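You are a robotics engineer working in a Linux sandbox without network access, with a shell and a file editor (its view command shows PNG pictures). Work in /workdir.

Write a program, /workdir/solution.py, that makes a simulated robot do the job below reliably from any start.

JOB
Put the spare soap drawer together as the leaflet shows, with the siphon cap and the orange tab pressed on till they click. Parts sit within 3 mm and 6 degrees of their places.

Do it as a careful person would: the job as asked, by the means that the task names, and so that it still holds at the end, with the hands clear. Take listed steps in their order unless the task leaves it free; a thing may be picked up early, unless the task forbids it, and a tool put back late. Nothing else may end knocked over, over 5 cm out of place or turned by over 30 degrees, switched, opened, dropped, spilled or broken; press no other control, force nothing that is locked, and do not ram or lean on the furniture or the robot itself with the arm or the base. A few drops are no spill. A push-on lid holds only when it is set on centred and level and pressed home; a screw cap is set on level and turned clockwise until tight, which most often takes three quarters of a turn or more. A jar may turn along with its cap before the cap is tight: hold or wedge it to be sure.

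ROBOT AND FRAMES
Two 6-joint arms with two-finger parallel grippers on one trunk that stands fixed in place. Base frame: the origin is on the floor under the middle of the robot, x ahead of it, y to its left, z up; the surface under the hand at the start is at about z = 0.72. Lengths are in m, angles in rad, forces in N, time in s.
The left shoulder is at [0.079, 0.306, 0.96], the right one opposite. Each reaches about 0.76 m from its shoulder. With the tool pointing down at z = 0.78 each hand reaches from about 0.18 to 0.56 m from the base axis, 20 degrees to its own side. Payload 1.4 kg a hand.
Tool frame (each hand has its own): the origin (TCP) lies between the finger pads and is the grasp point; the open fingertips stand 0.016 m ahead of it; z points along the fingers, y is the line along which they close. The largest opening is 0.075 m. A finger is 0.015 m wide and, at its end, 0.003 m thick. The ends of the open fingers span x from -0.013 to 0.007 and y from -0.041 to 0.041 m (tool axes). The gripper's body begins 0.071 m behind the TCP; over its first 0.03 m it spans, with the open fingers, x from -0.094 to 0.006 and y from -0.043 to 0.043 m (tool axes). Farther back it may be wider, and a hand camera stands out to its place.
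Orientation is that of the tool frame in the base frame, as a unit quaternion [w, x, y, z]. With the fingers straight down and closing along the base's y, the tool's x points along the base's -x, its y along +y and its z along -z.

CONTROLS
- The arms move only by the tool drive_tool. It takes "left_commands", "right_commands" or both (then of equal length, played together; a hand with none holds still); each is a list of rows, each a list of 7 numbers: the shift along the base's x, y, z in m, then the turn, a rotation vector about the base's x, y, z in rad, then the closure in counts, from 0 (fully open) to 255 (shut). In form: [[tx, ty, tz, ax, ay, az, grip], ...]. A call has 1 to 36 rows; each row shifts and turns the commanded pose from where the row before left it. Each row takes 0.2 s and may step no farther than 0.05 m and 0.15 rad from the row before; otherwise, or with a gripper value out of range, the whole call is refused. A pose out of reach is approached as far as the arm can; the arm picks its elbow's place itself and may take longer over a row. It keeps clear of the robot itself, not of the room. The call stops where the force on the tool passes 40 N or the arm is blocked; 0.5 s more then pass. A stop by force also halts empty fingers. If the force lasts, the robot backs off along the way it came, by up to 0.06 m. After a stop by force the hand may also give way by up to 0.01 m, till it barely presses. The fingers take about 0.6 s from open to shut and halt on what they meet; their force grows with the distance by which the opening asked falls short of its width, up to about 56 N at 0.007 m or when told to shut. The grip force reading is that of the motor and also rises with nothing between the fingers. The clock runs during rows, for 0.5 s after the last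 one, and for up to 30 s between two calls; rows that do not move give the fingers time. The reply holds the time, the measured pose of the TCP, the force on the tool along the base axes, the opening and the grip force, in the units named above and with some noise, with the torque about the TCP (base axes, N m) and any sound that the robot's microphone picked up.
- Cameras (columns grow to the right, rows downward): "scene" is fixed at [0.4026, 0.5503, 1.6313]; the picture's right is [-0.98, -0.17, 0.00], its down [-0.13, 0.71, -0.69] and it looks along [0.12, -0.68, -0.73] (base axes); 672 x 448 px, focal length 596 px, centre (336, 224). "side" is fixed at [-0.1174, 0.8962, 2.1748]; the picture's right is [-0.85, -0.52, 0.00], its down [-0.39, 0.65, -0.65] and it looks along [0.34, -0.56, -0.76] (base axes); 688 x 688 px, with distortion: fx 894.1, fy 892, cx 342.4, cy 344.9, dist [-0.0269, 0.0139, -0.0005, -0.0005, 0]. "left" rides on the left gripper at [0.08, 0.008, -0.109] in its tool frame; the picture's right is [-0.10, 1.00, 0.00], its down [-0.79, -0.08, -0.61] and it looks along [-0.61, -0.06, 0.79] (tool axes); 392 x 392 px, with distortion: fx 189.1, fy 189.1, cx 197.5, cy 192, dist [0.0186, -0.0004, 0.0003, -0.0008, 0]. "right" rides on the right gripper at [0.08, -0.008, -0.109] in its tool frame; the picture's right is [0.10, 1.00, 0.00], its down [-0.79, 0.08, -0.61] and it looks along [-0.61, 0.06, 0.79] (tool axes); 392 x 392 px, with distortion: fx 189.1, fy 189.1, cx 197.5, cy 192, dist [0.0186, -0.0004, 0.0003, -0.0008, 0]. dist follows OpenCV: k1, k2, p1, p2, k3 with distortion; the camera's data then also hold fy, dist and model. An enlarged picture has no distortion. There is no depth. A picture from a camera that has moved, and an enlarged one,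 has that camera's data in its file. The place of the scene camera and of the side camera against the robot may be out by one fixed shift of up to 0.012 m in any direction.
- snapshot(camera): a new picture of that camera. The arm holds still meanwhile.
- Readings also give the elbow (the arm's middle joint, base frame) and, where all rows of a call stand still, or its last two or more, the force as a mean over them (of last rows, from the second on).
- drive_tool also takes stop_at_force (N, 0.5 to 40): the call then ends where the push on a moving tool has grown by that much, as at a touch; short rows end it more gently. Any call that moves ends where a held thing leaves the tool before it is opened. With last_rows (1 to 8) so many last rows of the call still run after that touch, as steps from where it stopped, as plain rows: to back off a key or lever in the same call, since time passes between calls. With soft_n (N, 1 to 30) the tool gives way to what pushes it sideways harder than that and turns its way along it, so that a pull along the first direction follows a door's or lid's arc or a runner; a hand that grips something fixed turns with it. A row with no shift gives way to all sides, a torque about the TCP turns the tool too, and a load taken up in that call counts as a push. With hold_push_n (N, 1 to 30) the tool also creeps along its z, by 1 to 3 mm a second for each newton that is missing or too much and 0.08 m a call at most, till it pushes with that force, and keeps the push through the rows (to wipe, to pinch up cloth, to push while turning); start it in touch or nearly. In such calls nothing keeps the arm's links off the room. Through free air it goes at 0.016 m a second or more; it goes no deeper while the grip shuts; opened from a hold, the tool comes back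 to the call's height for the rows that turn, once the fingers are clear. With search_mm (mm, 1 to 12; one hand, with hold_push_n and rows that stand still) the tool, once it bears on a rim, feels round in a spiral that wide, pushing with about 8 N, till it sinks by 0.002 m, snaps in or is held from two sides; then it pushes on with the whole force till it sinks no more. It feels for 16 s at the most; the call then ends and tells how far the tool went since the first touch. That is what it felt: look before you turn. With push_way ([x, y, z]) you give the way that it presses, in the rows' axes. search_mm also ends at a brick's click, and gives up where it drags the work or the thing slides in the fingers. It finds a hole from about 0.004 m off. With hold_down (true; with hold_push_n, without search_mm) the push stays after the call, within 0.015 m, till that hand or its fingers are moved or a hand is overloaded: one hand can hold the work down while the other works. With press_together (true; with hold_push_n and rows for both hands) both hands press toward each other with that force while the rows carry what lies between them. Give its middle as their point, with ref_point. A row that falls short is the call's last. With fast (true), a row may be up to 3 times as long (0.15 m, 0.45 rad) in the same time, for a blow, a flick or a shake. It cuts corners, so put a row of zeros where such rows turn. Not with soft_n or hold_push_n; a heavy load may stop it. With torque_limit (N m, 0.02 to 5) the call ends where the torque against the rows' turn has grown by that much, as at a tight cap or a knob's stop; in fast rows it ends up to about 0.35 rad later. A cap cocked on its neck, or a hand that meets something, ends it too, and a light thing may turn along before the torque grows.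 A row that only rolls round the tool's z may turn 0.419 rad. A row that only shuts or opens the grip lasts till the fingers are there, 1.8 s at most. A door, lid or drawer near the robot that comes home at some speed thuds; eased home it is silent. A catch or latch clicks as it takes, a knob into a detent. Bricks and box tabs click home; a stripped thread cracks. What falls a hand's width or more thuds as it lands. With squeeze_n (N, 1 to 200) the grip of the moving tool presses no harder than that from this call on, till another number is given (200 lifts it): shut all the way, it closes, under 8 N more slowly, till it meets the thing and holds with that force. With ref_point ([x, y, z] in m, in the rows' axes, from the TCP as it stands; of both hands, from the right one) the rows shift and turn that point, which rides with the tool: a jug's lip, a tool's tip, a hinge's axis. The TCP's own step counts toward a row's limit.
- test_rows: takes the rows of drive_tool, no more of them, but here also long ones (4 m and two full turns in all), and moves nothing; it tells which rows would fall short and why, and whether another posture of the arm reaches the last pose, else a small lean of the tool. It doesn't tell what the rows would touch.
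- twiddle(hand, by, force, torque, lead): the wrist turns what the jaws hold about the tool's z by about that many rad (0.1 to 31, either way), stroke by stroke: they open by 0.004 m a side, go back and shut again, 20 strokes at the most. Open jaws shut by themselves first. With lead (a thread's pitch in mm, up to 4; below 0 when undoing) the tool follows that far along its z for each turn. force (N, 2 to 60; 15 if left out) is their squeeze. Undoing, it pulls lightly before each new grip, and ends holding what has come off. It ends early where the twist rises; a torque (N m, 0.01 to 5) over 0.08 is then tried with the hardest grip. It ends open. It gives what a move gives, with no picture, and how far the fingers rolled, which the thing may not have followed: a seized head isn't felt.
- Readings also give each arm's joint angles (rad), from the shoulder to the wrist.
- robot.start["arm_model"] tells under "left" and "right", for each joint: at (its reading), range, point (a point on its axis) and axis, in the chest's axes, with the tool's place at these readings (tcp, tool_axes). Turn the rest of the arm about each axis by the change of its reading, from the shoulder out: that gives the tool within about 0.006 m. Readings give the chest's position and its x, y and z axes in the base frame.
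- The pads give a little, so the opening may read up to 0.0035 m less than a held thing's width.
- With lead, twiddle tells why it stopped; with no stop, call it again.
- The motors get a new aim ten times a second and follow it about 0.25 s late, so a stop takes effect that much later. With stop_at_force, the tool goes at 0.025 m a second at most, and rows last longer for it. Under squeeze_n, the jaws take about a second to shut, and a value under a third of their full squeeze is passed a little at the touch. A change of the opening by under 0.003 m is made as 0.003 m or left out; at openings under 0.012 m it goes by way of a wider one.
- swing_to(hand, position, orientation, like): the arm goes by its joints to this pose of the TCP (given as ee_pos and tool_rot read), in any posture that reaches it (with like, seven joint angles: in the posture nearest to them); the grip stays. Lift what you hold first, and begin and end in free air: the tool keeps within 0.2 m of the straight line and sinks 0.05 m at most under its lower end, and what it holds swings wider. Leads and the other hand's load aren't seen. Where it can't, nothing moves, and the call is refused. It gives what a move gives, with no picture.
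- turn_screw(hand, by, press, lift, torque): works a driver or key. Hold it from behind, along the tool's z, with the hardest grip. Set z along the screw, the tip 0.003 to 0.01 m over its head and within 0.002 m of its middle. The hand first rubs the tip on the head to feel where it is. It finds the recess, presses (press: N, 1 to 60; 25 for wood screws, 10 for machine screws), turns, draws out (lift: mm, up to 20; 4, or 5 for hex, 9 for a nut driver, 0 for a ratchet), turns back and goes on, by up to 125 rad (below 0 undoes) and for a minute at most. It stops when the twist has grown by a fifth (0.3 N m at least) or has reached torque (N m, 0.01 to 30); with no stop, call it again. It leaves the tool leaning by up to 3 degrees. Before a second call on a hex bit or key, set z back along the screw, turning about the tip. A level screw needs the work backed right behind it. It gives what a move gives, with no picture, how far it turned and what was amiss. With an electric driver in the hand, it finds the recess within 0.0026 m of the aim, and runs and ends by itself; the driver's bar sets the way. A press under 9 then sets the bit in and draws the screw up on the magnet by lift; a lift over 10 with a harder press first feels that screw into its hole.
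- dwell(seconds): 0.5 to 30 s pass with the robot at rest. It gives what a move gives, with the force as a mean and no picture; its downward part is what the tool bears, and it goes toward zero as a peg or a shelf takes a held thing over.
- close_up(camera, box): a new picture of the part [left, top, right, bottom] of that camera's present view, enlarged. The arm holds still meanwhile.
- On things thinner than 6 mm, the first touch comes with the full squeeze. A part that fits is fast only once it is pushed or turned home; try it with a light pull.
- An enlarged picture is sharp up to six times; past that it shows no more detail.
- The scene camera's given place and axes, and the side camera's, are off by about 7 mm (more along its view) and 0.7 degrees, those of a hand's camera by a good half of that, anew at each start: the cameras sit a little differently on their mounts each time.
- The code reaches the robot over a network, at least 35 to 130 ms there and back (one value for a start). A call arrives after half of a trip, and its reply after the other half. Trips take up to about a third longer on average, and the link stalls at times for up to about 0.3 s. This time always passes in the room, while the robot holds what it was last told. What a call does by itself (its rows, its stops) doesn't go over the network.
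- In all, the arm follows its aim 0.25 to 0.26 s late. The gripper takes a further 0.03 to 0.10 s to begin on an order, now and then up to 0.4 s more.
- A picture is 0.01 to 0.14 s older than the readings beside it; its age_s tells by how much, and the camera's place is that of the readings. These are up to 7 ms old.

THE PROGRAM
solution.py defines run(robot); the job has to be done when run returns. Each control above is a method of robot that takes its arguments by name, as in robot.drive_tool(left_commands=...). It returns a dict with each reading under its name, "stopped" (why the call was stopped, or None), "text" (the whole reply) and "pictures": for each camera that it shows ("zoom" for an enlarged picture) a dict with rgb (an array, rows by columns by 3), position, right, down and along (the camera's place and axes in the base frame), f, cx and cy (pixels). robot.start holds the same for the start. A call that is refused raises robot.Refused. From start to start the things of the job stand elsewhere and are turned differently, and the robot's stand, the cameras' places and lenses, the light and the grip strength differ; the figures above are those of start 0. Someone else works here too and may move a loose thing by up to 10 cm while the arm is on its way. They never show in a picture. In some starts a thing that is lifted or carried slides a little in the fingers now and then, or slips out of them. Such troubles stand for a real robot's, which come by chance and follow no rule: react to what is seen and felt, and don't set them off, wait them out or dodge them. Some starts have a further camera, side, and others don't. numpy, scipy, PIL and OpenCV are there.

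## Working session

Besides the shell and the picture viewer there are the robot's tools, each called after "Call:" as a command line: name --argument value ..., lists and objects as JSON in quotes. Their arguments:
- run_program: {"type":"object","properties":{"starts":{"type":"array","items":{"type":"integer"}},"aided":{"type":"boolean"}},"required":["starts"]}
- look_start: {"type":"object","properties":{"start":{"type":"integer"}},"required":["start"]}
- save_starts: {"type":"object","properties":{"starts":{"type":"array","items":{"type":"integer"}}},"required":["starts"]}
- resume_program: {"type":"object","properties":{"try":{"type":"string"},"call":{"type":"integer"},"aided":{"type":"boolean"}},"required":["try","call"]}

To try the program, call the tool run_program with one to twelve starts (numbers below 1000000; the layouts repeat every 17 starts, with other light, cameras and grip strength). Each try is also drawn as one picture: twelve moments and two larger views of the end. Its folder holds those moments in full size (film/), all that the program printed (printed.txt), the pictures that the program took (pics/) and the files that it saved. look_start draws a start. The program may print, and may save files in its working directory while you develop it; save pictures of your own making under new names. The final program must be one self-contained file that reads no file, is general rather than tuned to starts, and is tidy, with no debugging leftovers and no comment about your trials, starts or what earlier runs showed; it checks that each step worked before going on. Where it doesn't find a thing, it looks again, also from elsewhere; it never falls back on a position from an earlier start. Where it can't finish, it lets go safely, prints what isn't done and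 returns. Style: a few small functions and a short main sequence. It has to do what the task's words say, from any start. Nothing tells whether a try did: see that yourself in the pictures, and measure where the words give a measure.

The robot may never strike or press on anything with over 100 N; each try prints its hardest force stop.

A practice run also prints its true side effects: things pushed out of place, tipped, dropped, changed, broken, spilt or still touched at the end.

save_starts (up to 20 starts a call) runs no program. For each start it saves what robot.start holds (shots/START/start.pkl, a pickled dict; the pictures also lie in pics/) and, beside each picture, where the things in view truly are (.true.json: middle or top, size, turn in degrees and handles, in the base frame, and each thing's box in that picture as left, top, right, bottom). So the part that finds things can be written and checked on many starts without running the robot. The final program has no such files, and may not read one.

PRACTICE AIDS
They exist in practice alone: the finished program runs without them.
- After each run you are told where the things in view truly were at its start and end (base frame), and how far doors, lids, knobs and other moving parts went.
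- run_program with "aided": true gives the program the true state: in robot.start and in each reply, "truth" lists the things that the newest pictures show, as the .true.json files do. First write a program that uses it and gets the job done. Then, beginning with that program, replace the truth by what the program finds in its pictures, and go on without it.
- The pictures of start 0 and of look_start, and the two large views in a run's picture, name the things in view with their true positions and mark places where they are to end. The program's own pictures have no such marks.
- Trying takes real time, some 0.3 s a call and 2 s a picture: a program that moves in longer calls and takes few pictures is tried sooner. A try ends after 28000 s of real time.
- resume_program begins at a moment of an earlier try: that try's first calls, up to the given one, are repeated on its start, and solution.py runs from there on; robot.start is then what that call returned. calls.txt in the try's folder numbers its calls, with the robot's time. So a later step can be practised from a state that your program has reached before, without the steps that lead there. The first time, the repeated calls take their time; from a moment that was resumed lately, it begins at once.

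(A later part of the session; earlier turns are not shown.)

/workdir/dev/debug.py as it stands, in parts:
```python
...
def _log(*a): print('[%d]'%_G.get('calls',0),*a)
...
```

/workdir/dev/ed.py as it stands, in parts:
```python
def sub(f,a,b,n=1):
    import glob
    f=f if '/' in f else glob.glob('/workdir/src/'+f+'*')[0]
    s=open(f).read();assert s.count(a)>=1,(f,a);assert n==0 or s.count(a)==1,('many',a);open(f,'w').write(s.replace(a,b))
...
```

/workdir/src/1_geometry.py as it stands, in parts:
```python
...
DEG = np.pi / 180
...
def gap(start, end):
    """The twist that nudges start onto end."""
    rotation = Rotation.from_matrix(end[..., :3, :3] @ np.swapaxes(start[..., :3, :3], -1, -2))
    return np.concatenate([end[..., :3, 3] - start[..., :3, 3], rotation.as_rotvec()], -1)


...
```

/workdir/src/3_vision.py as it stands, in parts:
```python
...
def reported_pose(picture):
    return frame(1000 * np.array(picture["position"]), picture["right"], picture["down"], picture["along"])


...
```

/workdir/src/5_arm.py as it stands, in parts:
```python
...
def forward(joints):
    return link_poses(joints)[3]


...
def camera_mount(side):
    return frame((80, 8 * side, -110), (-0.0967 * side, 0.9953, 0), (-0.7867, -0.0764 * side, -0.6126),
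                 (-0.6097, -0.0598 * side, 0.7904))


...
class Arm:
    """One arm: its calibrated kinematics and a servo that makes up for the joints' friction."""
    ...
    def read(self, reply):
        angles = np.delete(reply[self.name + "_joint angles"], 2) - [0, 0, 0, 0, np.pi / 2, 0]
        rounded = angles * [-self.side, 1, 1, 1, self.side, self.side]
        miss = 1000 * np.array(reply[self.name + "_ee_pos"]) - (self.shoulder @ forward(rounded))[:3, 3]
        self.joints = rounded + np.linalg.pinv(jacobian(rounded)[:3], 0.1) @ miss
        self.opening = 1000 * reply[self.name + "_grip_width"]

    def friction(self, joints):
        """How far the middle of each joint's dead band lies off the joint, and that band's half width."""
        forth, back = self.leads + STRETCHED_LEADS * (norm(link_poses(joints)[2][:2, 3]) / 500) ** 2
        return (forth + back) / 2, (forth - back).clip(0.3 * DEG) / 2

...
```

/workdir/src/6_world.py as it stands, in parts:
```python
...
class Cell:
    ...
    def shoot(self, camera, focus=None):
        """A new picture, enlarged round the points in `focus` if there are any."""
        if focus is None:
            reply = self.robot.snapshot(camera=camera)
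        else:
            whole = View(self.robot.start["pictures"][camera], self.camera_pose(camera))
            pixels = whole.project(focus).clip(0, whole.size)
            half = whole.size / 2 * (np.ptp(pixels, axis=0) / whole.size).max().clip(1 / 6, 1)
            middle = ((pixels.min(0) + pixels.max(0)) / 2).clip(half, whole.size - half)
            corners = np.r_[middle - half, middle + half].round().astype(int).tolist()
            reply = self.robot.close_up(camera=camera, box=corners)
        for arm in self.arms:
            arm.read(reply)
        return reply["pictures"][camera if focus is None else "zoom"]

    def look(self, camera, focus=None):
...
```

```bash
cd /workdir; cat dev/ed.py; cat build.sh; cat dev/quiet.py; cat > /tmp/e.py <<'EOF'
exec(open('dev/ed.py').read())
sub('6','''        for arm in self.arms:
            arm.read(reply)
        return reply["pictures"][camera if focus is None else "zoom"]
''','''        picture = reply["pictures"][camera if focus is None else "zoom"]
        if camera not in self.cameras:
            self.arms[camera == "right"].catch_up(picture)
        return picture
''')
sub('5','''    def friction(self, joints):''','''    def catch_up(self, picture):
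        """Reads the joints anew if the hand's picture was not taken where they were last read."""
        camera = self.shoulder @ forward(self.joints) @ camera_mount(self.side)
        if norm(gap(camera, reported_pose(picture))[:3]) > 2.5:
            self.read(self.robot.dwell(seconds=0.5))

    def friction(self, joints):''')
EOF
python3 /tmp/e.py; cat >> dev/debug.py <<'EOF'
_cu=Arm.catch_up
def _cu2(s,pic):
    q=s.joints;d=gap(s.shoulder@forward(q)@camera_mount(s.side),reported_pose(pic))[:3];_cu(s,pic)
    if s.joints is not q: _log('CATCHUP',d,(s.joints-q)/DEG)
Arm.catch_up=_cu2
EOF
./build.sh dev/debug.py dev/quiet.py; cat src/3_vision.py
```

```text
def sub(f,a,b,n=1):
    import glob
    f=f if '/' in f else glob.glob('/workdir/src/'+f+'*')[0]
    s=open(f).read();assert s.count(a)>=1,(f,a);assert n==0 or s.count(a)==1,('many',a);open(f,'w').write(s.replace(a,b))
def fn(f,name,new):
    """replace a top-level function or a method by name"""
    import glob,re
    f=f if '/' in f else glob.glob('/workdir/src/'+f+'*')[0]
    L=open(f).read().split('\n');i=[k for k,l in enumerate(L) if re.match(r'\s*def '+name+r'\(',l)];assert len(i)==1,(name,i);i=i[0]
    ind=len(L[i])-len(L[i].lstrip());j=i+1
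    while j<len(L) and (not L[j].strip() or len(L[j])-len(L[j].lstrip())>ind): j+=1
    while not L[j-1].strip(): j-=1
    L[i:j]=new.strip('\n').split('\n');open(f,'w').write('\n'.join(L))
#!/bin/bash
cd /workdir; python3 - "$@" <<'P'
import glob,sys
fs=sorted(glob.glob('src/*.py'))+sys.argv[1:]
open('solution.py','w').write('\n\n'.join(open(f).read() for f in fs))
P
_G['quiet']=True
# ---------------------------------------------------------------- pictures

class View:
    """A picture, its camera's pose in the world, and the (shape, pose) pairs that may hide things."""

    def __init__(self, picture, pose, screens=(), scale=1.0):
        self.picture, self.pose, self.screens = picture, pose, list(screens)
        rgb = cv2.resize(picture["rgb"].astype(np.float32), None, fx=scale, fy=scale,
                         interpolation=cv2.INTER_AREA)
        self.image = cv2.GaussianBlur(rgb + 12, (0, 0), 0.7)
        self.size = np.array(self.image.shape[1::-1])
        self.focal = scale * np.array([picture["f"], picture.get("fy", picture["f"])])
        self.centre = scale * np.array([picture["cx"], picture["cy"]])
        self.lens = picture.get("dist", np.zeros(5))
        self.maps = {}

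    def scaled(self, scale):
        return View(self.picture, self.pose, self.screens, min(1.0, scale))

    def project(self, points):
        local = moved(inv(self.pose), np.atleast_2d(points))
        x, y = (local[:, :2] / local[:, 2:].clip(1)).clip(-2, 2).T
        k1, k2, p1, p2, k3 = self.lens
        r2 = x * x + y * y
        radial = 1 + r2 * (k1 + r2 * (k2 + r2 * k3))
        return self.centre + self.focal * np.c_[x * radial + 2 * p1 * x * y + p2 * (r2 + 2 * x * x),
                                                y * radial + 2 * p2 * x * y + p1 * (r2 + 2 * y * y)]

    def shows(self, points, margin=4):
        pixels = self.project(points)
        return ((pixels > margin) & (pixels < self.size - margin)).all(1)

    def zoom_at(self, point):
        """Pixels per mm at a point."""
        return self.focal[0] / max(20.0, moved(inv(self.pose), point)[2])

    def clear(self, points, shape):
        """Which points are in the picture and not hidden by any other shape."""
        free = self.shows(points)
        for screen, pose in self.screens:
            if screen is not shape:
                back = inv(pose)
                free[free] = ~screen.hides(moved(back, points[free]), moved(back, self.pose[:3, 3]))
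        return free

    def edges_near(self, pixels, normals, sigma):
        """Offset along each normal to the likeliest edge, and that edge's contrast."""
        steps = np.arange(-int(2.5 * sigma) - 2, int(2.5 * sigma) + 2.01, 0.5)
        line = pixels[:, None] + steps[:, None] * normals[:, None] - 0.5
        along = normals[:, None, ::-1] * [-1, 1]
        profile = np.mean([cv2.remap(self.image, (line + k * along).astype(np.float32), None,
                                     cv2.INTER_LINEAR, borderMode=cv2.BORDER_REPLICATE)
                           for k in range(-2, 3)], 0)
        rise = profile[:, 2:] - profile[:, :-2]
        slope = np.sqrt(rise.mean(2) ** 2 + 9 * rise.var(2))
        before, here, after = slope[:, :-2], slope[:, 1:-1], slope[:, 2:]
        contrast = here / profile[:, 2:-2].mean(2) * ((here > before) & (here >= after))
        best = (np.sqrt(contrast) * np.exp(-0.5 * (steps[2:-2] / sigma) ** 2)).argmax(1)
        pick = np.arange(len(pixels)), best
        fine = (before - after)[pick] / ((before - 2 * here + after)[pick] - 1e-9)
        return steps[2:-2][best] + 0.25 * fine.clip(-1, 1), contrast[pick]

    def edge_maps(self):
        """Edge strength for eight directions."""
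        if "edges" not in self.maps:
            log = cv2.GaussianBlur(np.log(self.image), (0, 0), 0.6)
            dx, dy = cv2.Sobel(log, -1, 1, 0) / 8, cv2.Sobel(log, -1, 0, 1) / 8
            slopes = np.array([norm(dx * np.cos(a) + dy * np.sin(a), axis=2)
                               for a in np.arange(8) * np.pi / 8], np.float32)
            pure = (slopes - 1.5 * np.roll(slopes, 4, 0)).clip(0)
            self.maps["edges"] = np.array([cv2.GaussianBlur(m / (m + 0.04), (0, 0), 1.0) for m in pure])
        return self.maps["edges"]


def reported_pose(picture):
    return frame(1000 * np.array(picture["position"]), picture["right"], picture["down"], picture["along"])


def seen_edges(view, shape, pose):
    """The shape's edge points that the view should show, and their normals in the picture."""
    points, ways, _ = shape.outline(moved(inv(pose), view.pose[:3, 3]))
    spots = moved(pose, points)
    run = view.project(moved(pose, points + ways)) - view.project(spots)
    keep = view.clear(spots, shape) & (norm(run, axis=1) > 0.25 * view.zoom_at(moved(pose, shape.middle)))
    return points[keep], unit(run[keep, ::-1] * [1, -1])


Fit = namedtuple("Fit", "pose score count")
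Sighting = namedtuple("Sighting", "view shape pose signs")


def twisted(centre, twist):
    """The motion that a twist about a frame's origin and axes stands for."""
    return centre @ nudged(np.eye(4), twist) @ inv(centre)


def adjust(sightings, centre, twists, spread, reach):
    """Finds twists that pull the shapes' edges onto those in the pictures, from up to twice `reach` off.

    Each shape moves by the sum of the twists times its signs; `spread` tells how large they may well be.
    """
    stiffness, found = np.diag(1 / np.ravel(spread) ** 2), Fit(twists, 0.0, 0)
    for sigma in np.r_[np.geomspace(reach, 0.3, 3 + int(2 * np.log2(reach / 0.3))), 0.3]:
        matches = [m for m in (match(sighting, centre, twists, sigma) for sighting in sightings) if m]
        for _ in range(3 * bool(matches)):
            miss, slopes, trust = map(np.concatenate, zip(*(m(twists) for m in matches)))
            pull = slopes.T * 0.3 * trust / (1 + 4 * miss ** 2)
            step = np.linalg.solve(pull @ slopes + stiffness, pull @ miss + stiffness @ twists.ravel())
            twists = twists - step.reshape(-1, 6)
            found = Fit(twists, np.mean(trust * (abs(miss) < 1)), len(miss))
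    return found


def match(sighting, centre, twists, sigma):
    """Pairs edge points with picture edges; gives a function of the twists: misses, slopes, trust."""
    view, shape, start, signs = sighting
    pose = twisted(centre, signs @ twists) @ start
    points, normals = seen_edges(view, shape, pose)
    if len(points) < 8:
        return None
    sigma = max(1.0, sigma * view.zoom_at(moved(pose, shape.middle)))
    pixels = view.project(moved(pose, points))
    offsets, contrast = view.edges_near(pixels, normals, sigma)

    def misses(trial):
        motion = twisted(centre, signs @ trial)
        spots = moved(motion @ start, points)
        at = [((view.project(spots + step) - pixels) * normals).sum(1) for step in (0, *centre[:3, :3].T / 100)]
        push = 100 * (np.transpose(at[1:]) - at[0][:, None])
        slopes = np.c_[push, np.cross((spots - (motion @ centre)[:3, 3]) @ centre[:3, :3], push)]
        return (at[0] - offsets) / sigma, np.kron(signs, slopes) / sigma, contrast / (contrast + 0.02)
    return misses


def fit(shape, pose, views, reach, spread):
    """The pose nearby in which the shape best suits the views."""
    centre = shift(*moved(pose, shape.middle))
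    found = adjust([Sighting(view, shape, pose, [1]) for view in views], centre, np.zeros((1, 6)), spread, reach)
    return found._replace(pose=twisted(centre, found.pose[0]) @ pose)


def crispness(view, shape, pose):
    """How much more contrast than mere grain lies right under the shape's edges."""
    points, normals = seen_edges(view, shape, pose)
    offsets, contrast = view.edges_near(view.project(moved(pose, points)), normals, 1.5)
    return np.sum(contrast.clip(0, 0.2) * (abs(offsets) < 1.5) - 0.04)


def slide(view, shape, pose, radius, way, colour=None):
    """Slides the outline over the picture: "level", "across" the sight or "round" the camera; gives score and pose."""
    eye, middle = view.pose[:3, 3], moved(pose, shape.middle)
    points, ways, inner = shape.outline(moved(inv(pose), eye), len(shape.points) // 300 + 1)
    reach = int(radius * view.zoom_at(middle)) + 1
    pixels = view.project(moved(pose, points))
    run = view.project(moved(pose, points + ways)) - pixels
    bins = np.round(np.arctan2(run[:, 0], -run[:, 1]) * 8 / np.pi).astype(int) % 8
    scores = windows(view, "edges", bins, pixels, reach)
    if colour:
        scores = scores * windows(view, colour, 0, view.project(moved(pose, inner[::3])), reach)
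    row, column = np.unravel_index(scores.argmax(), scores.shape)
    place, target = middle, view.project(middle)[0] + [column - reach, row - reach]
    plane = AXES[:2] if way == "level" and unit(eye - middle)[2] > 0.3 else view.pose[:3, :2].T
    for _ in range(3):
        here, *beside = view.project([place, *(place + plane)])
        place = place + np.linalg.lstsq(np.transpose(beside - here), target - here)[0] @ plane
    swing = twisted(shift(*eye), np.r_[0, 0, 0, np.cross(unit(middle - eye), unit(place - eye))])
    return scores.max(), (swing if way == "round" else shift(*(place - middle))) @ pose


def windows(view, kind, layers, pixels, reach):
    """The mean of a map's square neighbourhoods round the given pixels."""
    rim = 64 * (reach // 32 + 1)
    if (kind, rim) not in view.maps:
        maps = view.edge_maps() if kind == "edges" else colour_map(view, kind)[None]
        view.maps[kind, rim] = np.pad(maps, ((0, 0), (rim, rim), (rim, rim)))
    x, y = (pixels.clip(-reach - 1, view.size + reach) + rim - reach).astype(int).T
    return sliding_window_view(view.maps[kind, rim], (2 * reach + 1,) * 2, (1, 2))[layers, y, x].mean(0)


def ranked(trials):
    return sorted(trials, key=lambda trial: -trial[0])


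def evidence(found):
    return found.count * (found.score - 0.45)


def spun(shape, pose, angle):
    """The pose turned about the most upright of the shape's own axes, through its middle."""
    axis = AXES[abs(pose[2, :3]).argmax()]
    return pose @ shift(*shape.middle) @ turn(axis, angle) @ shift(*-shape.middle)


def refine(shape, pose, views, spread):
    """Fits from the pose and from a wall's thickness beside it, since parallel edges look alike."""
    best = fit(shape, pose, views, 2.0, spread)
    for _ in range(3 * (best.score < 0.82)):
        starts = [shift(*step) @ best.pose for step in 2.5 * np.vstack([AXES, -AXES])]
        rival = max((fit(shape, start, views, 1.2, spread) for start in starts), key=evidence)
        if rival.score < best.score + 0.02:
            break
        best = rival
    return best


def search(shape, guesses, views, radius, spread, way="level", tries=4):
    """Slides each guess over the first view, fits the most promising to all views and gives the best."""
    first, likeliest = views[0], guesses[len(guesses) // 2]
    coarse = first.scaled(0.9 / first.zoom_at(moved(likeliest, shape.middle)))
    trials = ranked(slide(coarse, shape, guess, radius, way) for guess in guesses)
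    starts = [likeliest] + [pose for _, pose in trials[:tries]]
    best = max((fit(shape, pose, views, np.clip(shape.size / 50, 2.0, 4.5), spread) for pose in starts), key=evidence)
    return refine(shape, best.pose, views, spread)


def along_sight(view, shape, pose, depths, rolls=(0,)):
    """The pose at other depths along the line of sight and rolled about it."""
    middle = moved(pose, shape.middle)
    sight = unit(middle - view.pose[:3, 3])
    return [shift(*(middle + depth * sight)) @ turn(sight, roll * DEG) @ shift(*-middle) @ pose
            for depth in depths for roll in rolls]


TINTS = {"blue": (-0.33, 0.43, 0.36), "teal": (-0.52, -0.04, 0.36),
         "orange": (0.55, -0.64, 0.36), "plain": (0.01, -0.02, 0.22)}


def colour_map(view, colour):
    """How well each pixel fits a colour (log red/green, log blue/green, tolerance); known things count less."""
    red, green, blue = np.log(view.image).transpose(2, 0, 1)
    u, v, tolerance = TINTS[colour]
    distance = np.hypot((red - green).clip(-0.6, 0.6) - u, (blue - green).clip(-0.7, 0.55) - v)
    unknown = np.ones_like(distance)
    for shape, pose in view.screens:
        for solid in shape.solids * (shape is not FIXTURES):
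            cv2.fillConvexPoly(unknown, cv2.convexHull(view.project(moved(pose, solid.corners)).astype(np.int32)), 0.4)
    return unknown * np.exp(-(distance / tolerance) ** 4)
```

```bash
cd /workdir; echo "_G['cap']=120" > dev/only.py; ./build.sh dev/debug.py dev/quiet.py dev/only.py; cat dev/lg.sh
```

```text
#!/bin/bash
# usage: lg.sh run [level] ; level 0 = outline, 1 = + LOAD/line_up, 2 = everything but fits
f=/workdir/runs/$1/log.txt
case ${2:-0} in
0) grep -v -E "#[0-9]+ |learn|^\[[0-9]+\]   |LOAD|HELD|LOC|>> (find|plan_step|check_seat|let_go)" $f;;
1) grep -v -E "#[0-9]+ |learn|  glide|  grip|  sink_to|>> (find|plan_step|check_seat)" $f;;
2) grep -v -E "#[0-9]+ |learn" $f;;
3) cat $f;;
esac | awk -v a=${3:-0} -v b=${4:-99999} '{if(match($0,/^\[[0-9]+\]/)) n=substr($0,2,RLENGTH-2)+0; if(n>=a&&n<=b) print}' | sed -e 's/  */ /g' | cut -c1-190
```

Call:
run_program --starts '[1]' --aided true

```text
start 1: the program ran to its end; ended at 92 s after 25 calls; force stops 0; side effects: none; picture: runs/023_start1/film.png
truly, at the start (base frame, m): liquid gate middle [0.495, 0.229, 0.759], turned 5.0 degrees; powder sieve middle [0.592, 0.152, 0.76], turned -20.0 degrees; softener cup middle [0.523, -0.101, 0.757], turned -70.0 degrees; softener grid middle [0.544, -0.372, 0.74], turned -125.0 degrees; drawer front panel middle [0.479, 0.118, 0.763], turned -69.0 degrees; siphon cap middle [0.446, -0.013, 0.733], turned 133.0 degrees; release tab middle [0.508, -0.282, 0.736], turned -140.0 degrees; door middle [-0.107, -0.692, 0.999], turned to 0.0 degrees (shut 0.0, open 100.0)
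truly, at the end (base frame, m): liquid gate middle [0.495, 0.229, 0.759], turned 5.0 degrees; powder sieve middle [0.592, 0.152, 0.76], turned -20.0 degrees; softener cup middle [0.523, -0.101, 0.757], turned -70.0 degrees; softener grid middle [0.544, -0.372, 0.74], turned -125.0 degrees; drawer front panel middle [0.479, 0.118, 0.763], turned -69.0 degrees; siphon cap middle [0.446, -0.013, 0.733], turned 133.0 degrees; release tab middle [0.508, -0.282, 0.736], turned -140.0 degrees; soap drawer body middle [0.685, 0.026, 0.758], turned -85.0 degrees; soap drawer board middle [0.625, 0.02, 0.732], turned -85.0 degrees; soap drawer leaflet middle [0.975, 0.033, 0.853], turned -81.0 degrees
truly, parts that move: door turns from 0 (shut) to 100 (open) degrees: 0 at the start, 0 to 0 on the way, 0 at the end
```

```bash
cd /workdir; cat runs/023_start1/log.txt | cut -c1-160 | tail -30; : > dev/only.py; ./build.sh dev/debug.py dev/quiet.py; free -m; nproc
```

```text
[3] #1 find_body search body 0.74 1400 [162.7 266.    5.2  -0.2  -0.1  37.3]
[4] #2 find_body refine body 0.80 1400 [ 0.4 -0.3 -1.   0.   0.  -0. ]
[5] #3 find_body search body 0.67 1398 [  1.1 -21.9   8.1  -0.9  -0.1  31.8]
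[6] #4 find_body refine body 0.81 1398 [ 0.6 -0.3 -1.5  0.2  0.2  0. ]
[8] #5 calibrate_mount search fingers 0.75 247 [-12.7   0.5   6.3  -0.1   0.4  -0.3]
[9] #6 take_bearings search body 0.87 1316 [ -6.3  14.7 -37.6  -1.7   4.4  -7.3]
[9] learn left [ 4.2 -8.8  6.   2.4 -1.   0.1]
[12] #7 take_bearings search body 0.80 1382 [  8.1   9.6 -30.9   2.2   2.8  -7. ]
[12] learn left [-1.  -2.6  1.8  0.7 -0.6 -0.2]
[14] #8 take_bearings search body 0.84 1280 [ -6.6  24.1 -19.8  -0.8   6.5  -4.8]
[14] learn left [-1.2 -0.9  1.4 -0.1 -0.3 -0.1]
[17] #9 take_bearings search body 0.75 1285 [ 21.4   9.4 -18.4   6.    1.7  -5. ]
[17] learn left [0.8 0.2 0.2 0.1 0.2 0.1]
[19] #10 take_bearings search body 0.76 1404 [  6.3  21.  -22.5   2.5   5.1  -5.4]
[19] learn left [-0.6 -0.5  1.2 -0.  -0.1 -0.3]
[22] #11 calibrate_mount search fingers 0.71 244 [-7.7 -1.5  5.2  0.   0.1  0.3]
[23] #12 take_bearings search body 0.87 1292 [-23.7  20.3  -6.1   2.2   3.5  -3.3]
[23] learn right [ 15.5   2.6 -14.4  -2.3   0.7  -3.5]
time cap
real 122 s, cpu 15, 25 calls
               total        used        free      shared  buff/cache   available
Mem:            3984         344        3477          13         390        3640
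Swap:              0           0           0
2
```

Call:
run_program --starts '[1,5,11,9,17,24]' --aided true

```text
start 1: the program ran to its end; ended at 511 s after 189 calls; force stops 0; side effects: none; picture: runs/024_start1/film.png
truly, at the start (base frame, m): liquid gate middle [0.495, 0.229, 0.759], turned 5.0 degrees; powder sieve middle [0.592, 0.152, 0.76], turned -20.0 degrees; softener cup middle [0.523, -0.101, 0.757], turned -70.0 degrees; softener grid middle [0.544, -0.372, 0.74], turned -125.0 degrees; drawer front panel middle [0.479, 0.118, 0.763], turned -69.0 degrees; siphon cap middle [0.446, -0.013, 0.733], turned 133.0 degrees; release tab middle [0.508, -0.282, 0.736], turned -140.0 degrees; door middle [-0.107, -0.692, 0.999], turned to 0.0 degrees (shut 0.0, open 100.0)
truly, at the end (base frame, m): liquid gate middle [0.607, 0.317, 0.74], turned 74.0 degrees; powder sieve middle [0.592, 0.152, 0.76], turned -20.0 degrees; softener cup middle [0.523, -0.101, 0.757], turned -70.0 degrees; softener grid middle [0.544, -0.372, 0.74], turned -125.0 degrees; drawer front panel middle [0.479, 0.118, 0.763], turned -69.0 degrees; siphon cap middle [0.446, -0.013, 0.733], turned 132.0 degrees; release tab middle [0.508, -0.282, 0.736], turned -140.0 degrees
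truly, parts that move: door turns from 0 (shut) to 100 (open) degrees: 0 at the start, 0 to 0 on the way, 0 at the end

start 5: the program ran to its end; ended at 913 s after 343 calls; force stops 0; side effects: none; picture: runs/024_start5/film.png
truly, at the start (base frame, m): liquid gate middle [0.459, 0.148, 0.759], turned 13.0 degrees; powder sieve middle [0.506, 0.03, 0.76], turned -54.0 degrees; softener cup middle [0.454, -0.052, 0.757], turned -169.0 degrees; softener grid middle [0.541, -0.409, 0.74], turned 154.0 degrees; drawer front panel middle [0.541, 0.238, 0.763], turned -77.0 degrees; siphon cap middle [0.744, -0.268, 0.737], turned 51.0 degrees; release tab middle [0.617, -0.16, 0.736], turned 64.0 degrees
truly, at the end (base frame, m): liquid gate middle [0.616, 0.009, 0.765], turned 102.0 degrees; powder sieve middle [0.684, -0.084, 0.765], turned -78.0 degrees; softener cup middle [0.454, -0.052, 0.757], turned -169.0 degrees; softener grid middle [0.541, -0.409, 0.74], turned 154.0 degrees; drawer front panel middle [0.541, 0.238, 0.763], turned -77.0 degrees; siphon cap middle [0.741, -0.266, 0.737], turned 142.0 degrees; release tab middle [0.617, -0.16, 0.736], turned 64.0 degrees

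start 11: the program ran to its end; ended at 506 s after 251 calls; force stops 0; side effects: none; picture: runs/024_start11/film.png
truly, at the start (base frame, m): liquid gate middle [0.506, 0.093, 0.759], turned -13.0 degrees; powder sieve middle [0.704, 0.108, 0.76], turned 55.0 degrees; softener cup middle [0.507, -0.324, 0.757], turned -96.0 degrees; softener grid middle [0.416, -0.424, 0.74], turned -68.0 degrees; drawer front panel middle [0.64, 0.099, 0.763], turned -104.0 degrees; siphon cap middle [0.454, -0.121, 0.737], turned -128.0 degrees; release tab middle [0.531, -0.443, 0.736], turned -124.0 degrees
truly, at the end (base frame, m): liquid gate middle [0.651, -0.116, 0.763], turned -103.0 degrees; powder sieve middle [0.472, -0.242, 0.76], turned 29.0 degrees; softener cup middle [0.507, -0.324, 0.757], turned -96.0 degrees; softener grid middle [0.416, -0.424, 0.74], turned -68.0 degrees; drawer front panel middle [0.609, 0.017, 0.763], turned -145.0 degrees; siphon cap middle [0.457, -0.124, 0.737], turned -43.0 degrees; release tab middle [0.531, -0.443, 0.736], turned -124.0 degrees

start 9: the program ran to its end; ended at 900 s after 453 calls; force stops 0; side effects: none; picture: runs/024_start9/film.png
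truly, at the start (base frame, m): liquid gate middle [0.415, 0.258, 0.759], turned -3.0 degrees; powder sieve middle [0.448, 0.173, 0.76], turned -42.0 degrees; softener cup middle [0.551, -0.233, 0.757], turned 119.0 degrees; softener grid middle [0.431, -0.285, 0.74], turned 100.0 degrees; drawer front panel middle [0.542, 0.272, 0.763], turned 69.0 degrees; siphon cap middle [0.537, 0.137, 0.737], turned -109.0 degrees; release tab middle [0.399, -0.014, 0.736], turned 179.0 degrees; soap drawer board middle [0.512, 0.032, 0.732], turned -93.0 degrees; soap drawer body middle [0.572, 0.029, 0.758], turned -93.0 degrees
truly, at the end (base frame, m): liquid gate middle [0.594, 0.077, 0.763], turned 87.0 degrees; powder sieve middle [0.635, -0.031, 0.764], turned -93.0 degrees; softener cup middle [0.542, 0.024, 0.761], turned -93.0 degrees; softener grid middle [0.431, -0.285, 0.74], turned 100.0 degrees; drawer front panel middle [0.542, 0.272, 0.763], turned 69.0 degrees; siphon cap middle [0.54, 0.136, 0.737], turned -24.0 degrees; release tab middle [0.399, -0.014, 0.736], turned 179.0 degrees

start 17: the program ran to its end; ended at 434 s after 184 calls; force stops 0; side effects: none; picture: runs/024_start17/film.png
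truly, at the start (base frame, m): liquid gate middle [0.496, 0.041, 0.759], turned -13.0 degrees; powder sieve middle [0.622, 0.008, 0.76], turned -51.0 degrees; softener cup middle [0.536, -0.501, 0.757], turned -158.0 degrees; softener grid middle [0.398, -0.499, 0.74], turned 130.0 degrees; drawer front panel middle [0.671, 0.129, 0.763], turned 162.0 degrees; siphon cap middle [0.548, -0.398, 0.737], turned 24.0 degrees; release tab middle [0.505, -0.331, 0.736], turned -41.0 degrees
truly, at the end (base frame, m): liquid gate middle [0.395, -0.359, 0.739], turned -158.0 degrees; powder sieve middle [0.622, 0.008, 0.76], turned -51.0 degrees; softener cup middle [0.536, -0.501, 0.757], turned -158.0 degrees; softener grid middle [0.398, -0.499, 0.74], turned 130.0 degrees; drawer front panel middle [0.671, 0.129, 0.763], turned 162.0 degrees; siphon cap middle [0.549, -0.401, 0.737], turned -63.0 degrees; release tab middle [0.505, -0.331, 0.736], turned -41.0 degrees; soap drawer board middle [0.555, -0.198, 0.732], turned -103.0 degrees

start 24: the program ran to its end; ended at 904 s after 442 calls; force stops 0; side effects: soap tab is still touched; picture: runs/024_start24/film.png
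truly, at the start (base frame, m): liquid gate middle [0.413, 0.263, 0.759], turned 9.0 degrees; powder sieve middle [0.452, 0.143, 0.76], turned 84.0 degrees; softener cup middle [0.522, -0.299, 0.757], turned -148.0 degrees; softener grid middle [0.438, -0.06, 0.74], turned -142.0 degrees; drawer front panel middle [0.584, 0.273, 0.763], turned -106.0 degrees; siphon cap middle [0.466, 0.034, 0.737], turned -160.0 degrees; release tab middle [0.593, -0.191, 0.736], turned 52.0 degrees; soap drawer board middle [0.557, 0.064, 0.732], turned -81.0 degrees; soap drawer body middle [0.617, 0.074, 0.758], turned -81.0 degrees
truly, at the end (base frame, m): liquid gate middle [0.603, 0.127, 0.764], turned 100.0 degrees; powder sieve middle [0.667, 0.031, 0.765], turned 99.0 degrees; softener cup middle [0.564, 0.063, 0.762], turned -80.0 degrees; softener grid middle [0.565, 0.063, 0.796], turned -80.0 degrees; drawer front panel middle [0.584, 0.273, 0.763], turned -106.0 degrees; release tab middle [0.654, 0.079, 0.792], turned 99.0 degrees; soap drawer body middle [0.592, 0.074, 0.759], turned -80.0 degrees; soap drawer board middle [0.557, 0.064, 0.732], turned -81.0 degrees; soap drawer leaflet middle [0.876, 0.194, 0.853], turned -76.0 degrees
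```

```bash
cd /workdir; for s in 1 5 11 9 17 24; do echo "== $s"; grep -v '^\[' runs/024_start$s/log.txt | cut -c1-200 | tail -14; done
```

```text
== 1
Trying again: the gate is not where it was.
Trying again: the gate is not to be found.
Stopped: the gate is not to be found. Not done: gate, sieve, cup, cap, grid, tab, panel
real 749 s, cpu 76, 189 calls
== 5
Trying again: the grid is not to be found.
Stopped: the grid is not to be found. Not done: cup, cap, grid, tab, panel
real 1601 s, cpu 213, 343 calls
== 11
Trying again: the fingers did not close on the sieve as planned.
Trying again: the fingers did not close on the sieve as planned.
Trying again: the fingers did not close on the sieve as planned.
Stopped: the fingers did not close on the sieve as planned. Not done: sieve, cup, cap, grid, tab, panel
real 872 s, cpu 92, 251 calls
== 9
Trying again: it is not plain which way round the cap is.
Trying again: it is not plain which way round the cap is.
Trying again: it is not plain which way round the cap is.
Stopped: it is not plain which way round the cap is. Not done: cap, grid, tab, panel
real 1560 s, cpu 119, 453 calls
== 17
Trying again: the gate is not where it was.
Trying again: the gate is not to be found.
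Stopped: the gate is not to be found. Not done: gate, sieve, cup, cap, grid, tab, panel
real 675 s, cpu 75, 184 calls
== 24
  File "solution.py", line 1630, in seat
    enter(cell, arm, entry)
    ~~~~~^^^^^^^^^^^^^^^^^^
  File "solution.py", line 1604, in enter
    close_up = measure_load(cell, arm)
  File "solution.py", line 1872, in measure_load
    finally: _log('HELD',*_best('held'),'open %.1f'%arm.opening)
                          ~~~~~^^^^^^^^
  File "solution.py", line 1865, in _best
    A=_G.pop('adj');r,S,C=max(A,key=lambda a:evidence(a[0]));V={}
                          ~~~^^^^^^^^^^^^^^^^^^^^^^^^^^^^^^^
ValueError: max() iterable argument is empty

real 1722 s, cpu 157, 442 calls
```

```bash
cd /workdir; python3 - <<'EOF'
exec(open('dev/ed.py').read())
sub('dev/debug.py',"""    A=_G.pop('adj');r,S,C""","""    A=_G.pop('adj')
    if not A: return ('hidden',)
    r,S,C""")
EOF
dev/lg.sh 024_start1 1 40 200 | head -70; cat dev/show.py
```

```text
[41] << find grid [ 383.73 -177.31 11.21] err [-0.47 -2.16 0.21] 179.7
[45] << find gate [-220.74 -170.69 32.44] err [-1.95 0.9 2.44] -0.1
[49] << find cap [ 16.07 -242.12 4.72] err [-1.96 -0.63 0.72] 53.5
[53] << find cup [ 111.2 -173.25 28.39] err [-1.2 -0.79 0.39] 0.2
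[57] << find tab [ 292.95 -204.45 4.86] err [ 1.54 -1.28 -2.14] 179.7
[61] << find panel [-111.59 -197.34 36.37] err [-1.99 -0.14 2.37] -0.3
[65] << find sieve [-135.24 -81.12 31.92] err [-1.61 0.54 0.92] -0.3
[65] << plan_step left tilt 60 w 26.0 cost 2.4 None q [ 0.14 0.93 1.45 0.88 -1.06 -1.65]
[65] >> take
[81] HELD f41 0.77/0.77/0.77 0.77 [ 0.4 -0.1 -2.2 -0. -7.4 0.3] open 25.3
[81] >> set_down left
[86] HELD f49 0.85 0.85 [ 1. 0.2 -1.1 0.1 -2.3 -0. ] open 25.3
[91] >> let_go left
Trying again: the gate is not where it was.
[94] ADV gate t=358
Trying again: the gate is not to be found.
[141] ADV gate t=550
Stopped: the gate is not to be found. Not done: gate, sieve, cup, cap, grid, tab, panel
real 749 s, cpu 76, 189 calls
import sys,cv2,numpy as np,glob
d='/workdir/runs/'+sys.argv[1];k=1;W=1600;ns=[]
for a in sys.argv[2:]:
    if a.startswith('k='): k=float(a[2:])
    else: ns.append(a)
ims=[cv2.imread('%s/f%03d.jpg'%(d,int(n))) if n.isdigit() else cv2.imread(glob.glob(d+'/'+n)[0]) for n in ns]
ims=[cv2.resize(i,None,fx=k,fy=k,interpolation=cv2.INTER_AREA if k<1 else cv2.INTER_CUBIC) for i in ims]
W=max(W,max(i.shape[1] for i in ims));rows=[[]]
for i in ims:
    if sum(j.shape[1] for j in rows[-1])+i.shape[1]>W: rows.append([])
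    rows[-1].append(i)
R=[np.hstack([np.pad(i,((0,max(j.shape[0] for j in r)-i.shape[0]),(0,0),(0,0))) for i in r]) for r in rows];W=max(r.shape[1] for r in R)
cv2.imwrite('/workdir/m1.png',np.vstack([np.pad(r,((0,0),(0,W-r.shape[1]),(0,0))) for r in R]))
```

```bash
cd /workdir; dev/lg.sh 024_start17 3 60 125 | head -70
```

```text
[62] #25 examine search panel 0.41 836 [ 9.1 1.4 -5.2 1.5 -0.1 3.9]
[62] #26 examine search panel 0.46 675 [ 8. 12.5 -0.2 -2.5 -0.8 3.6]
[62] #27 examine search panel 0.44 839 [13.4 4.6 -6.7 0.4 -1.2 3.5]
[62] #28 examine search panel 0.45 675 [ 3.9 14.7 0.6 -3.5 -0.5 3.7]
[64] #29 examine search panel 0.76 682 [-1.1 -2.7 1.4 -0.2 0.2 4.5]
[64] #30 examine search panel 0.37 821 [ -2.2 -11.7 -5.7 -0.3 -0.8 4.4]
[64] << find panel [-344.85 -19.23 35.35] err [-0.74 1.71 1.35] -0.0
[64] >> find sieve
[68] #31 examine search sieve 0.87 543 [ 1.1 1.2 0.6 -0.1 -0.1 5.7]
[68] << find sieve [-216.4 -40.17 32.11] err [-1.22 1.3 1.11] -0.5
[68] >> plan_step gate
[68] << plan_step right tilt 36 w 26.0 cost 2.1 None q [0.58 0.93 1.29 0.38 0.47 0.64]
[68] >> take
[71] #32 has_left fit gate 0.64 96 [ 0.2 0.1 0.1 -0. 0. 0.2]
[71] #33 has_left fit panel 0.85 682 [-0.3 -0.1 -0.1 -0. -0.2 -0.1]
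[71] #34 has_left fit sieve 0.70 232 [ 0.1 0.1 0.2 -0.1 0.1 -0.2]
[72] grip calls 1 42.0 ->42.0
[73] #35 sight search gate 0.90 102 [-0.6 1.4 1.7 0.6 -0. 4.1]
[74] glide calls 1 by [-0.1 1.1 -4.7] miss [ 0.5 -0.5 0.8 -0. -0.2 -0.1]
[75] #36 sight search gate 0.91 102 [-0.4 -1.1 -0.5 0.1 -0. 3.8]
[76] glide calls 1 by [ -1. -0.7 -24.3] miss [ 1.5 0.8 1.6 0.1 -0.2 -0.2]
[77] glide calls 1 by [-1.5 -0.8 -8.6] miss [ 0.4 -0.7 0.1 -0.1 -0.3 -0.2]
[77] sink_to calls 0 by -0.1 short 0.1
[78] #37 sight search gate 0.89 100 [ 3.5 -0. -0.7 0.1 0.1 4.1]
[79] glide calls 1 by [3.1 0.6 6.2] miss [-0.7 1. 2.6 0. 0. -0.2]
[80] glide calls 1 by [ 0.7 -1. -9.6] miss [ 0.4 -0.9 1. -0. -0.1 0.1]
[80] sink_to calls 0 by -1.0 short 1.0
[81] #38 sight search gate 0.76 100 [ 1.5 -0.1 0.1 0. 0.2 4.3]
[82] grip calls 1 0 ->25.2
[83] glide calls 1 by [ 0. 0. 25.] miss [ 0.4 0.2 -1.6 -0.3 -0.3 -0.1]
[84] HELD f39 0.63/0.90/0.90 0.90 [ 0.7 -0. -2. -0.2 -8.9 0.1] open 25.2
[84] >> set_down right
[85] glide calls 1 by [ 0. 0. 55.] miss [-1.4 0.6 -0.8 -0.1 -0.2 0.1]
[89] #40 has_left fit body 0.82 2796 [ 0.2 0. 0.1 0.1 -0.2 -0.1]
[89] #41 has_left fit grid 0.80 309 [-0.1 -0.2 -0.1 -0. 0. 0.2]
[89] #42 has_left fit cap 0.95 136 [ 1. 0.6 1. 0. 0. -0. ]
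[89] #43 has_left fit cup 0.84 687 [ 0.1 -0. 0.2 -0.2 0.2 -0. ]
[89] #44 has_left fit tab 0.83 224 [ 0.3 0. 0.2 -0. 0.1 -0.4]
[89] #45 has_left fit panel 0.86 682 [-0.3 -0.2 -0.1 -0. -0.1 -0.1]
[89] #46 has_left fit sieve 0.84 543 [ 0.2 0. 0.1 -0.1 0.1 0.3]
[90] HELD f47 0.78/0.78/0.78 0.78 [ 0.1 0. -0.3 0. 0.1 -0.1] open 25.2
[91] glide calls 1 by [ 0.6 3.6 -66.2] miss [-0.6 0.6 -0.2 -0.3 0.2 -0.2]
[92] glide calls 1 by [ 0.6 -0.6 -9.8] miss [-0.6 -0.3 0.5 -0.1 0. -0.1]
[95] sink_to calls 3 by -4.5 short 3.6
[95] >> let_go right
[96] grip calls 1 44 ->44.1
[97] glide calls 1 by [ 0. 0. 35.] miss [-0.3 1.8 0.5 0.2 -0. 0. ]
[98] #48 sight search gate 0.38 145 [ 0.6 0.3 -1. 0.1 0. 3.8]
Trying again: the gate is not where it was.
[98] ADV gate t=388
[100] #49 has_left fit body 0.82 2796 [ 0.1 0. 0. 0.1 -0.1 -0.1]
[100] #50 has_left fit grid 0.82 302 [-0.1 -0.1 -0.1 -0. -0. -0.1]
[100] #51 has_left fit cap 0.95 136 [ 0.9 0.7 1. 0. 0. -0.1]
[100] #52 has_left fit cup 0.85 248 [ 0.1 0.3 0.3 -0.1 0.1 -0.1]
[100] #53 has_left fit tab 0.84 224 [ 0.3 0.1 0.2 -0. 0.1 -0.4]
[100] #54 has_left fit panel 0.84 682 [-0.2 -0.2 -0.2 -0. -0.2 -0.1]
[100] #55 has_left fit sieve 0.84 543 [ 0.2 0.1 0.1 -0.1 0.1 0.1]
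[100] >> find gate
[105] #56 examine search gate 0.43 326 [-2.4 -3. -0.2 -4.4 1.1 2.1]
[107] #57 examine search gate 0.34 332 [ 3.8 -0.9 -0.6 -0.6 0.7 -0.1]
[109] #58 examine search gate 0.40 266 [-0.3 -1.9 -0.3 -1. -1.6 6.4]
[111] #59 examine search gate 0.36 226 [-6.6 3.8 0.1 -0.4 -0.7 9.6]
[113] #60 examine search gate 0.45 312 [-4.7 2.5 2.5 1.1 -0.6 10.2]
[113] #61 examine search gate 0.44 335 [13. 1.2 1.6 0.7 1. 10.5]
[115] #62 examine search gate 0.45 343 [1.1 1.2 2.4 0.5 1.9 5. ]
[115] #63 examine search gate 0.47 306 [ 2.3 -8.5 0.2 -1. 1.1 3.4]
[117] #64 examine search gate 0.46 317 [-3.3 -4.8 -0.7 1. 1.7 9.8]
[117] #65 examine search gate 0.50 332 [-1.5 12.4 -2. -1.6 0. 10. ]
[119] #66 examine search gate 0.43 338 [ 2.3 -4.6 1.6 -1. -0.2 7.4]
[119] #67 examine search gate 0.49 334 [-7.2 -1.7 1.8 2.5 2.3 6.6]
```

```bash
cd /workdir; python3 dev/show.py 024_start17 47 48 56 57 58 film/$(ls runs/024_start17/film | tail -1) k=0.8; ls runs/024_start17/film; cp m1.png m2.png; dev/lg.sh 024_start1 3 86 100 | head -30; cat src/2_shapes.py | sed -n '75,160p'
```

```text
00_0s.png
01_28s.png
02_70s.png
03_112s.png
04_142s.png
05_147s.png
06_167s.png
07_199s.png
08_235s.png
09_300s.png
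10_356s.png
11_434s.png
[86] HELD f49 0.85 0.85 [ 1. 0.2 -1.1 0.1 -2.3 -0. ] open 25.3
[87] glide calls 1 by [ 0.8 1.7 -66. ] miss [-1.3 0.8 1.8 0.2 -0.1 -0.1]
[88] glide calls 1 by [ 1.3 -0.8 -11.8] miss [-1.2 0. 1.2 -0.1 -0. -0. ]
[91] sink_to calls 3 by -5.2 short 4.7
[91] >> let_go left
[92] grip calls 1 44 ->44.3
[93] glide calls 1 by [ 0. 0. 35.] miss [-0.9 0.2 -0.3 -0. 0. 0.1]
[94] #50 sight search gate 0.42 144 [ 0.4 -5.7 12.1 -0.1 0.1 8.2]
Trying again: the gate is not where it was.
[94] ADV gate t=358
[96] #51 has_left fit body 0.72 2798 [ 0.1 -0.1 0.3 0.1 -0.1 0. ]
[96] #52 has_left fit grid 0.86 740 [-0.1 0. -0.1 -0.1 -0. -0.1]
[96] #53 has_left fit cap 0.94 126 [-0. -0. -0.1 0. 0. -0. ]
[96] #54 has_left fit cup 0.81 780 [0.3 0.3 0.3 0.1 0.2 1. ]
[96] #55 has_left fit tab 0.91 242 [ 0.2 -0. 0.2 -0.1 0. -0.3]
[96] #56 has_left fit panel 0.87 160 [-0. -0.3 -0.1 0. 0. 0.1]
[96] #57 has_left fit sieve 0.73 259 [ 0.3 -0.1 0. -0.1 -0.1 -0.7]
[96] >> find gate
    def buried(self, edges, owner):
        """Which edge samples vanish in a joint with another solid."""
        others = np.delete(self.planes, owner, 0)
        a, b = edges[:, 6:9], edges[:, 9:12]
        surface = edges[:, :3] + 0.75 * edges[:, 12:] * (a + b)
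        probes = np.array([surface + 0.05 * way for way in (a - b, b - a, a + b)])
        return (np.einsum("pnk,sfk->pnsf", probes, others[..., :3]) < others[..., 3]).all(3).any((0, 2))

    def hides(self, points, eye):
        at_points = np.tensordot(points, self.planes[..., :3], (1, 2)) - self.planes[..., 3]
        fall = at_points - (self.planes[..., :3] @ eye - self.planes[..., 3]) + 1e-9
        crossing = at_points / fall
        enter, leave = np.where(fall > 0, crossing, 0).max(2), np.where(fall < 0, crossing, 1).min(2)
        return (enter.clip(0) < leave.clip(None, 1)).any(1)

    def outline(self, eye, stride=1):
        """Visible edge points, their directions, and points on the surface just inside them."""
        points, ways, a, b, radii = (v[::stride] for v in (self.points, self.ways, self.face_a,
                                                           self.face_b, self.radii))
        sight, sine = unit(eye - points), radii / norm(eye - points, axis=1, keepdims=True)
        out = unit(np.cross(ways, sight))
        out *= np.where((out * (a + b)).sum(1, keepdims=True) < 0, -1, 1)
        facing_a, facing_b = (a * sight).sum(1), (b * sight).sum(1)
        points = points + radii * (out * np.sqrt(1 - sine.clip(0, 1) ** 2) + sine * sight)
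        shown = np.where(radii[:, 0] > 0, facing_a * facing_b < 0, np.maximum(facing_a, facing_b) > 0.03)
        shown[shown] = ~self.hides((points + 0.2 * (a + b))[shown], eye)
        return points[shown], ways[shown], (points - 2.5 * out)[shown]


def body_solids():
    walls = [(-80, -77, -75, 95), (77, 80, -75, 95), (-77, 77, 92, 95), (-22, -18.5, -75, 92),
             (31.5, 35, -75, 92), (-18.5, 31.5, 16, 92), (35, 77, 38, 41), (-80, 80, -95, -89.3),
             (-80, 80, -80.7, -75), (-80, -56.3, -89.3, -80.7), (-43.7, 43.7, -89.3, -80.7),
             (56.3, 80, -89.3, -80.7)]
    ribs = [block(4, 3, 3, 48, x=x, y=y) for x in (-75, -24) for y in (16.15, 23.85)]
    stub = wedge(8, 14, 50, 58, (-1.25, -1.25), 6.5, 62)
    return [box(*wall, 0.7, 50) for wall in walls] + ribs + [stub, box(-77, 77, -75, 92, 0.7, 3.8)]


def gate_solids():
    return [wedge(53.6, 4, 0, 3, (1.2, 1.2), ends=(True, False)), block(53.6, 4, 3, 47), block(26, 12, 47, 61, 2)]


def sieve_solids():
    return tub(40.8, 49.8, 2.4, 44, 2.3) + [wedge(40.8, 49.8, 0, 2.4, (2.4, 2.4)),
                                            block(36.2, 6, 2.4, 50), block(24, 12, 50, 63, 2)]


def cup_solids():
    return tub(48.8, 89.8, 1.8, 56, 2.8) + [wedge(48.8, 89.8, 0, 1.8, (1.8, 1.8)),
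                                            rod(4, 6, 36, y=16, rounding=1.5), rod(7.6, 1.8, 6, y=16)]


def cap_solids():
    return [rod(8, 0, 41, rounding=2, bore=4.3)]


def grid_solids():
    bars = [block(width, 90, 5.4, 9, x=x) for width, x in ((7, -21), (15, 0), (7, 21))]
    spans = ((-45, -34.5), (-29.5, -24.5), (-19.5, 19.5), (24.5, 29.5), (34.5, 45))
    webs = [box(x - 5, x + 5, y0, y1, 5.4, 9) for x in (-12.5, 12.5) for y0, y1 in spans]
    return bars + webs + [block(12, 32, 7, 22, 2), wedge(42, 83, 0, 5.4, (1, 1))]


def tab_solids():
    return [block(28, 38, 0, 9), block(28, 38, 7, 14, 1.5)]


def panel_solids():
    pegs = [block(12, 8, 30, 48.5, x=x, y=10.6) for x in (-50, 50)]
    tips = [wedge(12, 8, 27, 30, (1.3, 1.3), x, 10.6, (True, False)) for x in (-50, 50)]
    return [box(-90, 90, -14, 0, 0, 68, 3), box(-70, 70, 0, 19.6, 48.5, 53.7)] + pegs + tips


FINGER = np.array([(-55, -95, 6.6, 3.4, 25.1), (-40, -54.8, 6.1, 2.7, 19.5),
                   (-11.7, -28.7, 6.3, 0.7, 7.3), (15.2, -6, 5.6, 0, 3)])


@lru_cache(64)
def fingers(opening):
    """Both fingers in the tool frame. FINGER lists cross sections: z, x0, x1, inner y, outer y."""
    one = FINGER + [0, 0, 0, opening / 2, opening / 2]
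    other = one[:, [0, 1, 2, 4, 3]] * [1, 1, 1, -1, -1]
    return Shape([frustum(f[k], f[k + 1], ends=(False, k == 2)) for f in (one, other) for k in range(3)])
```

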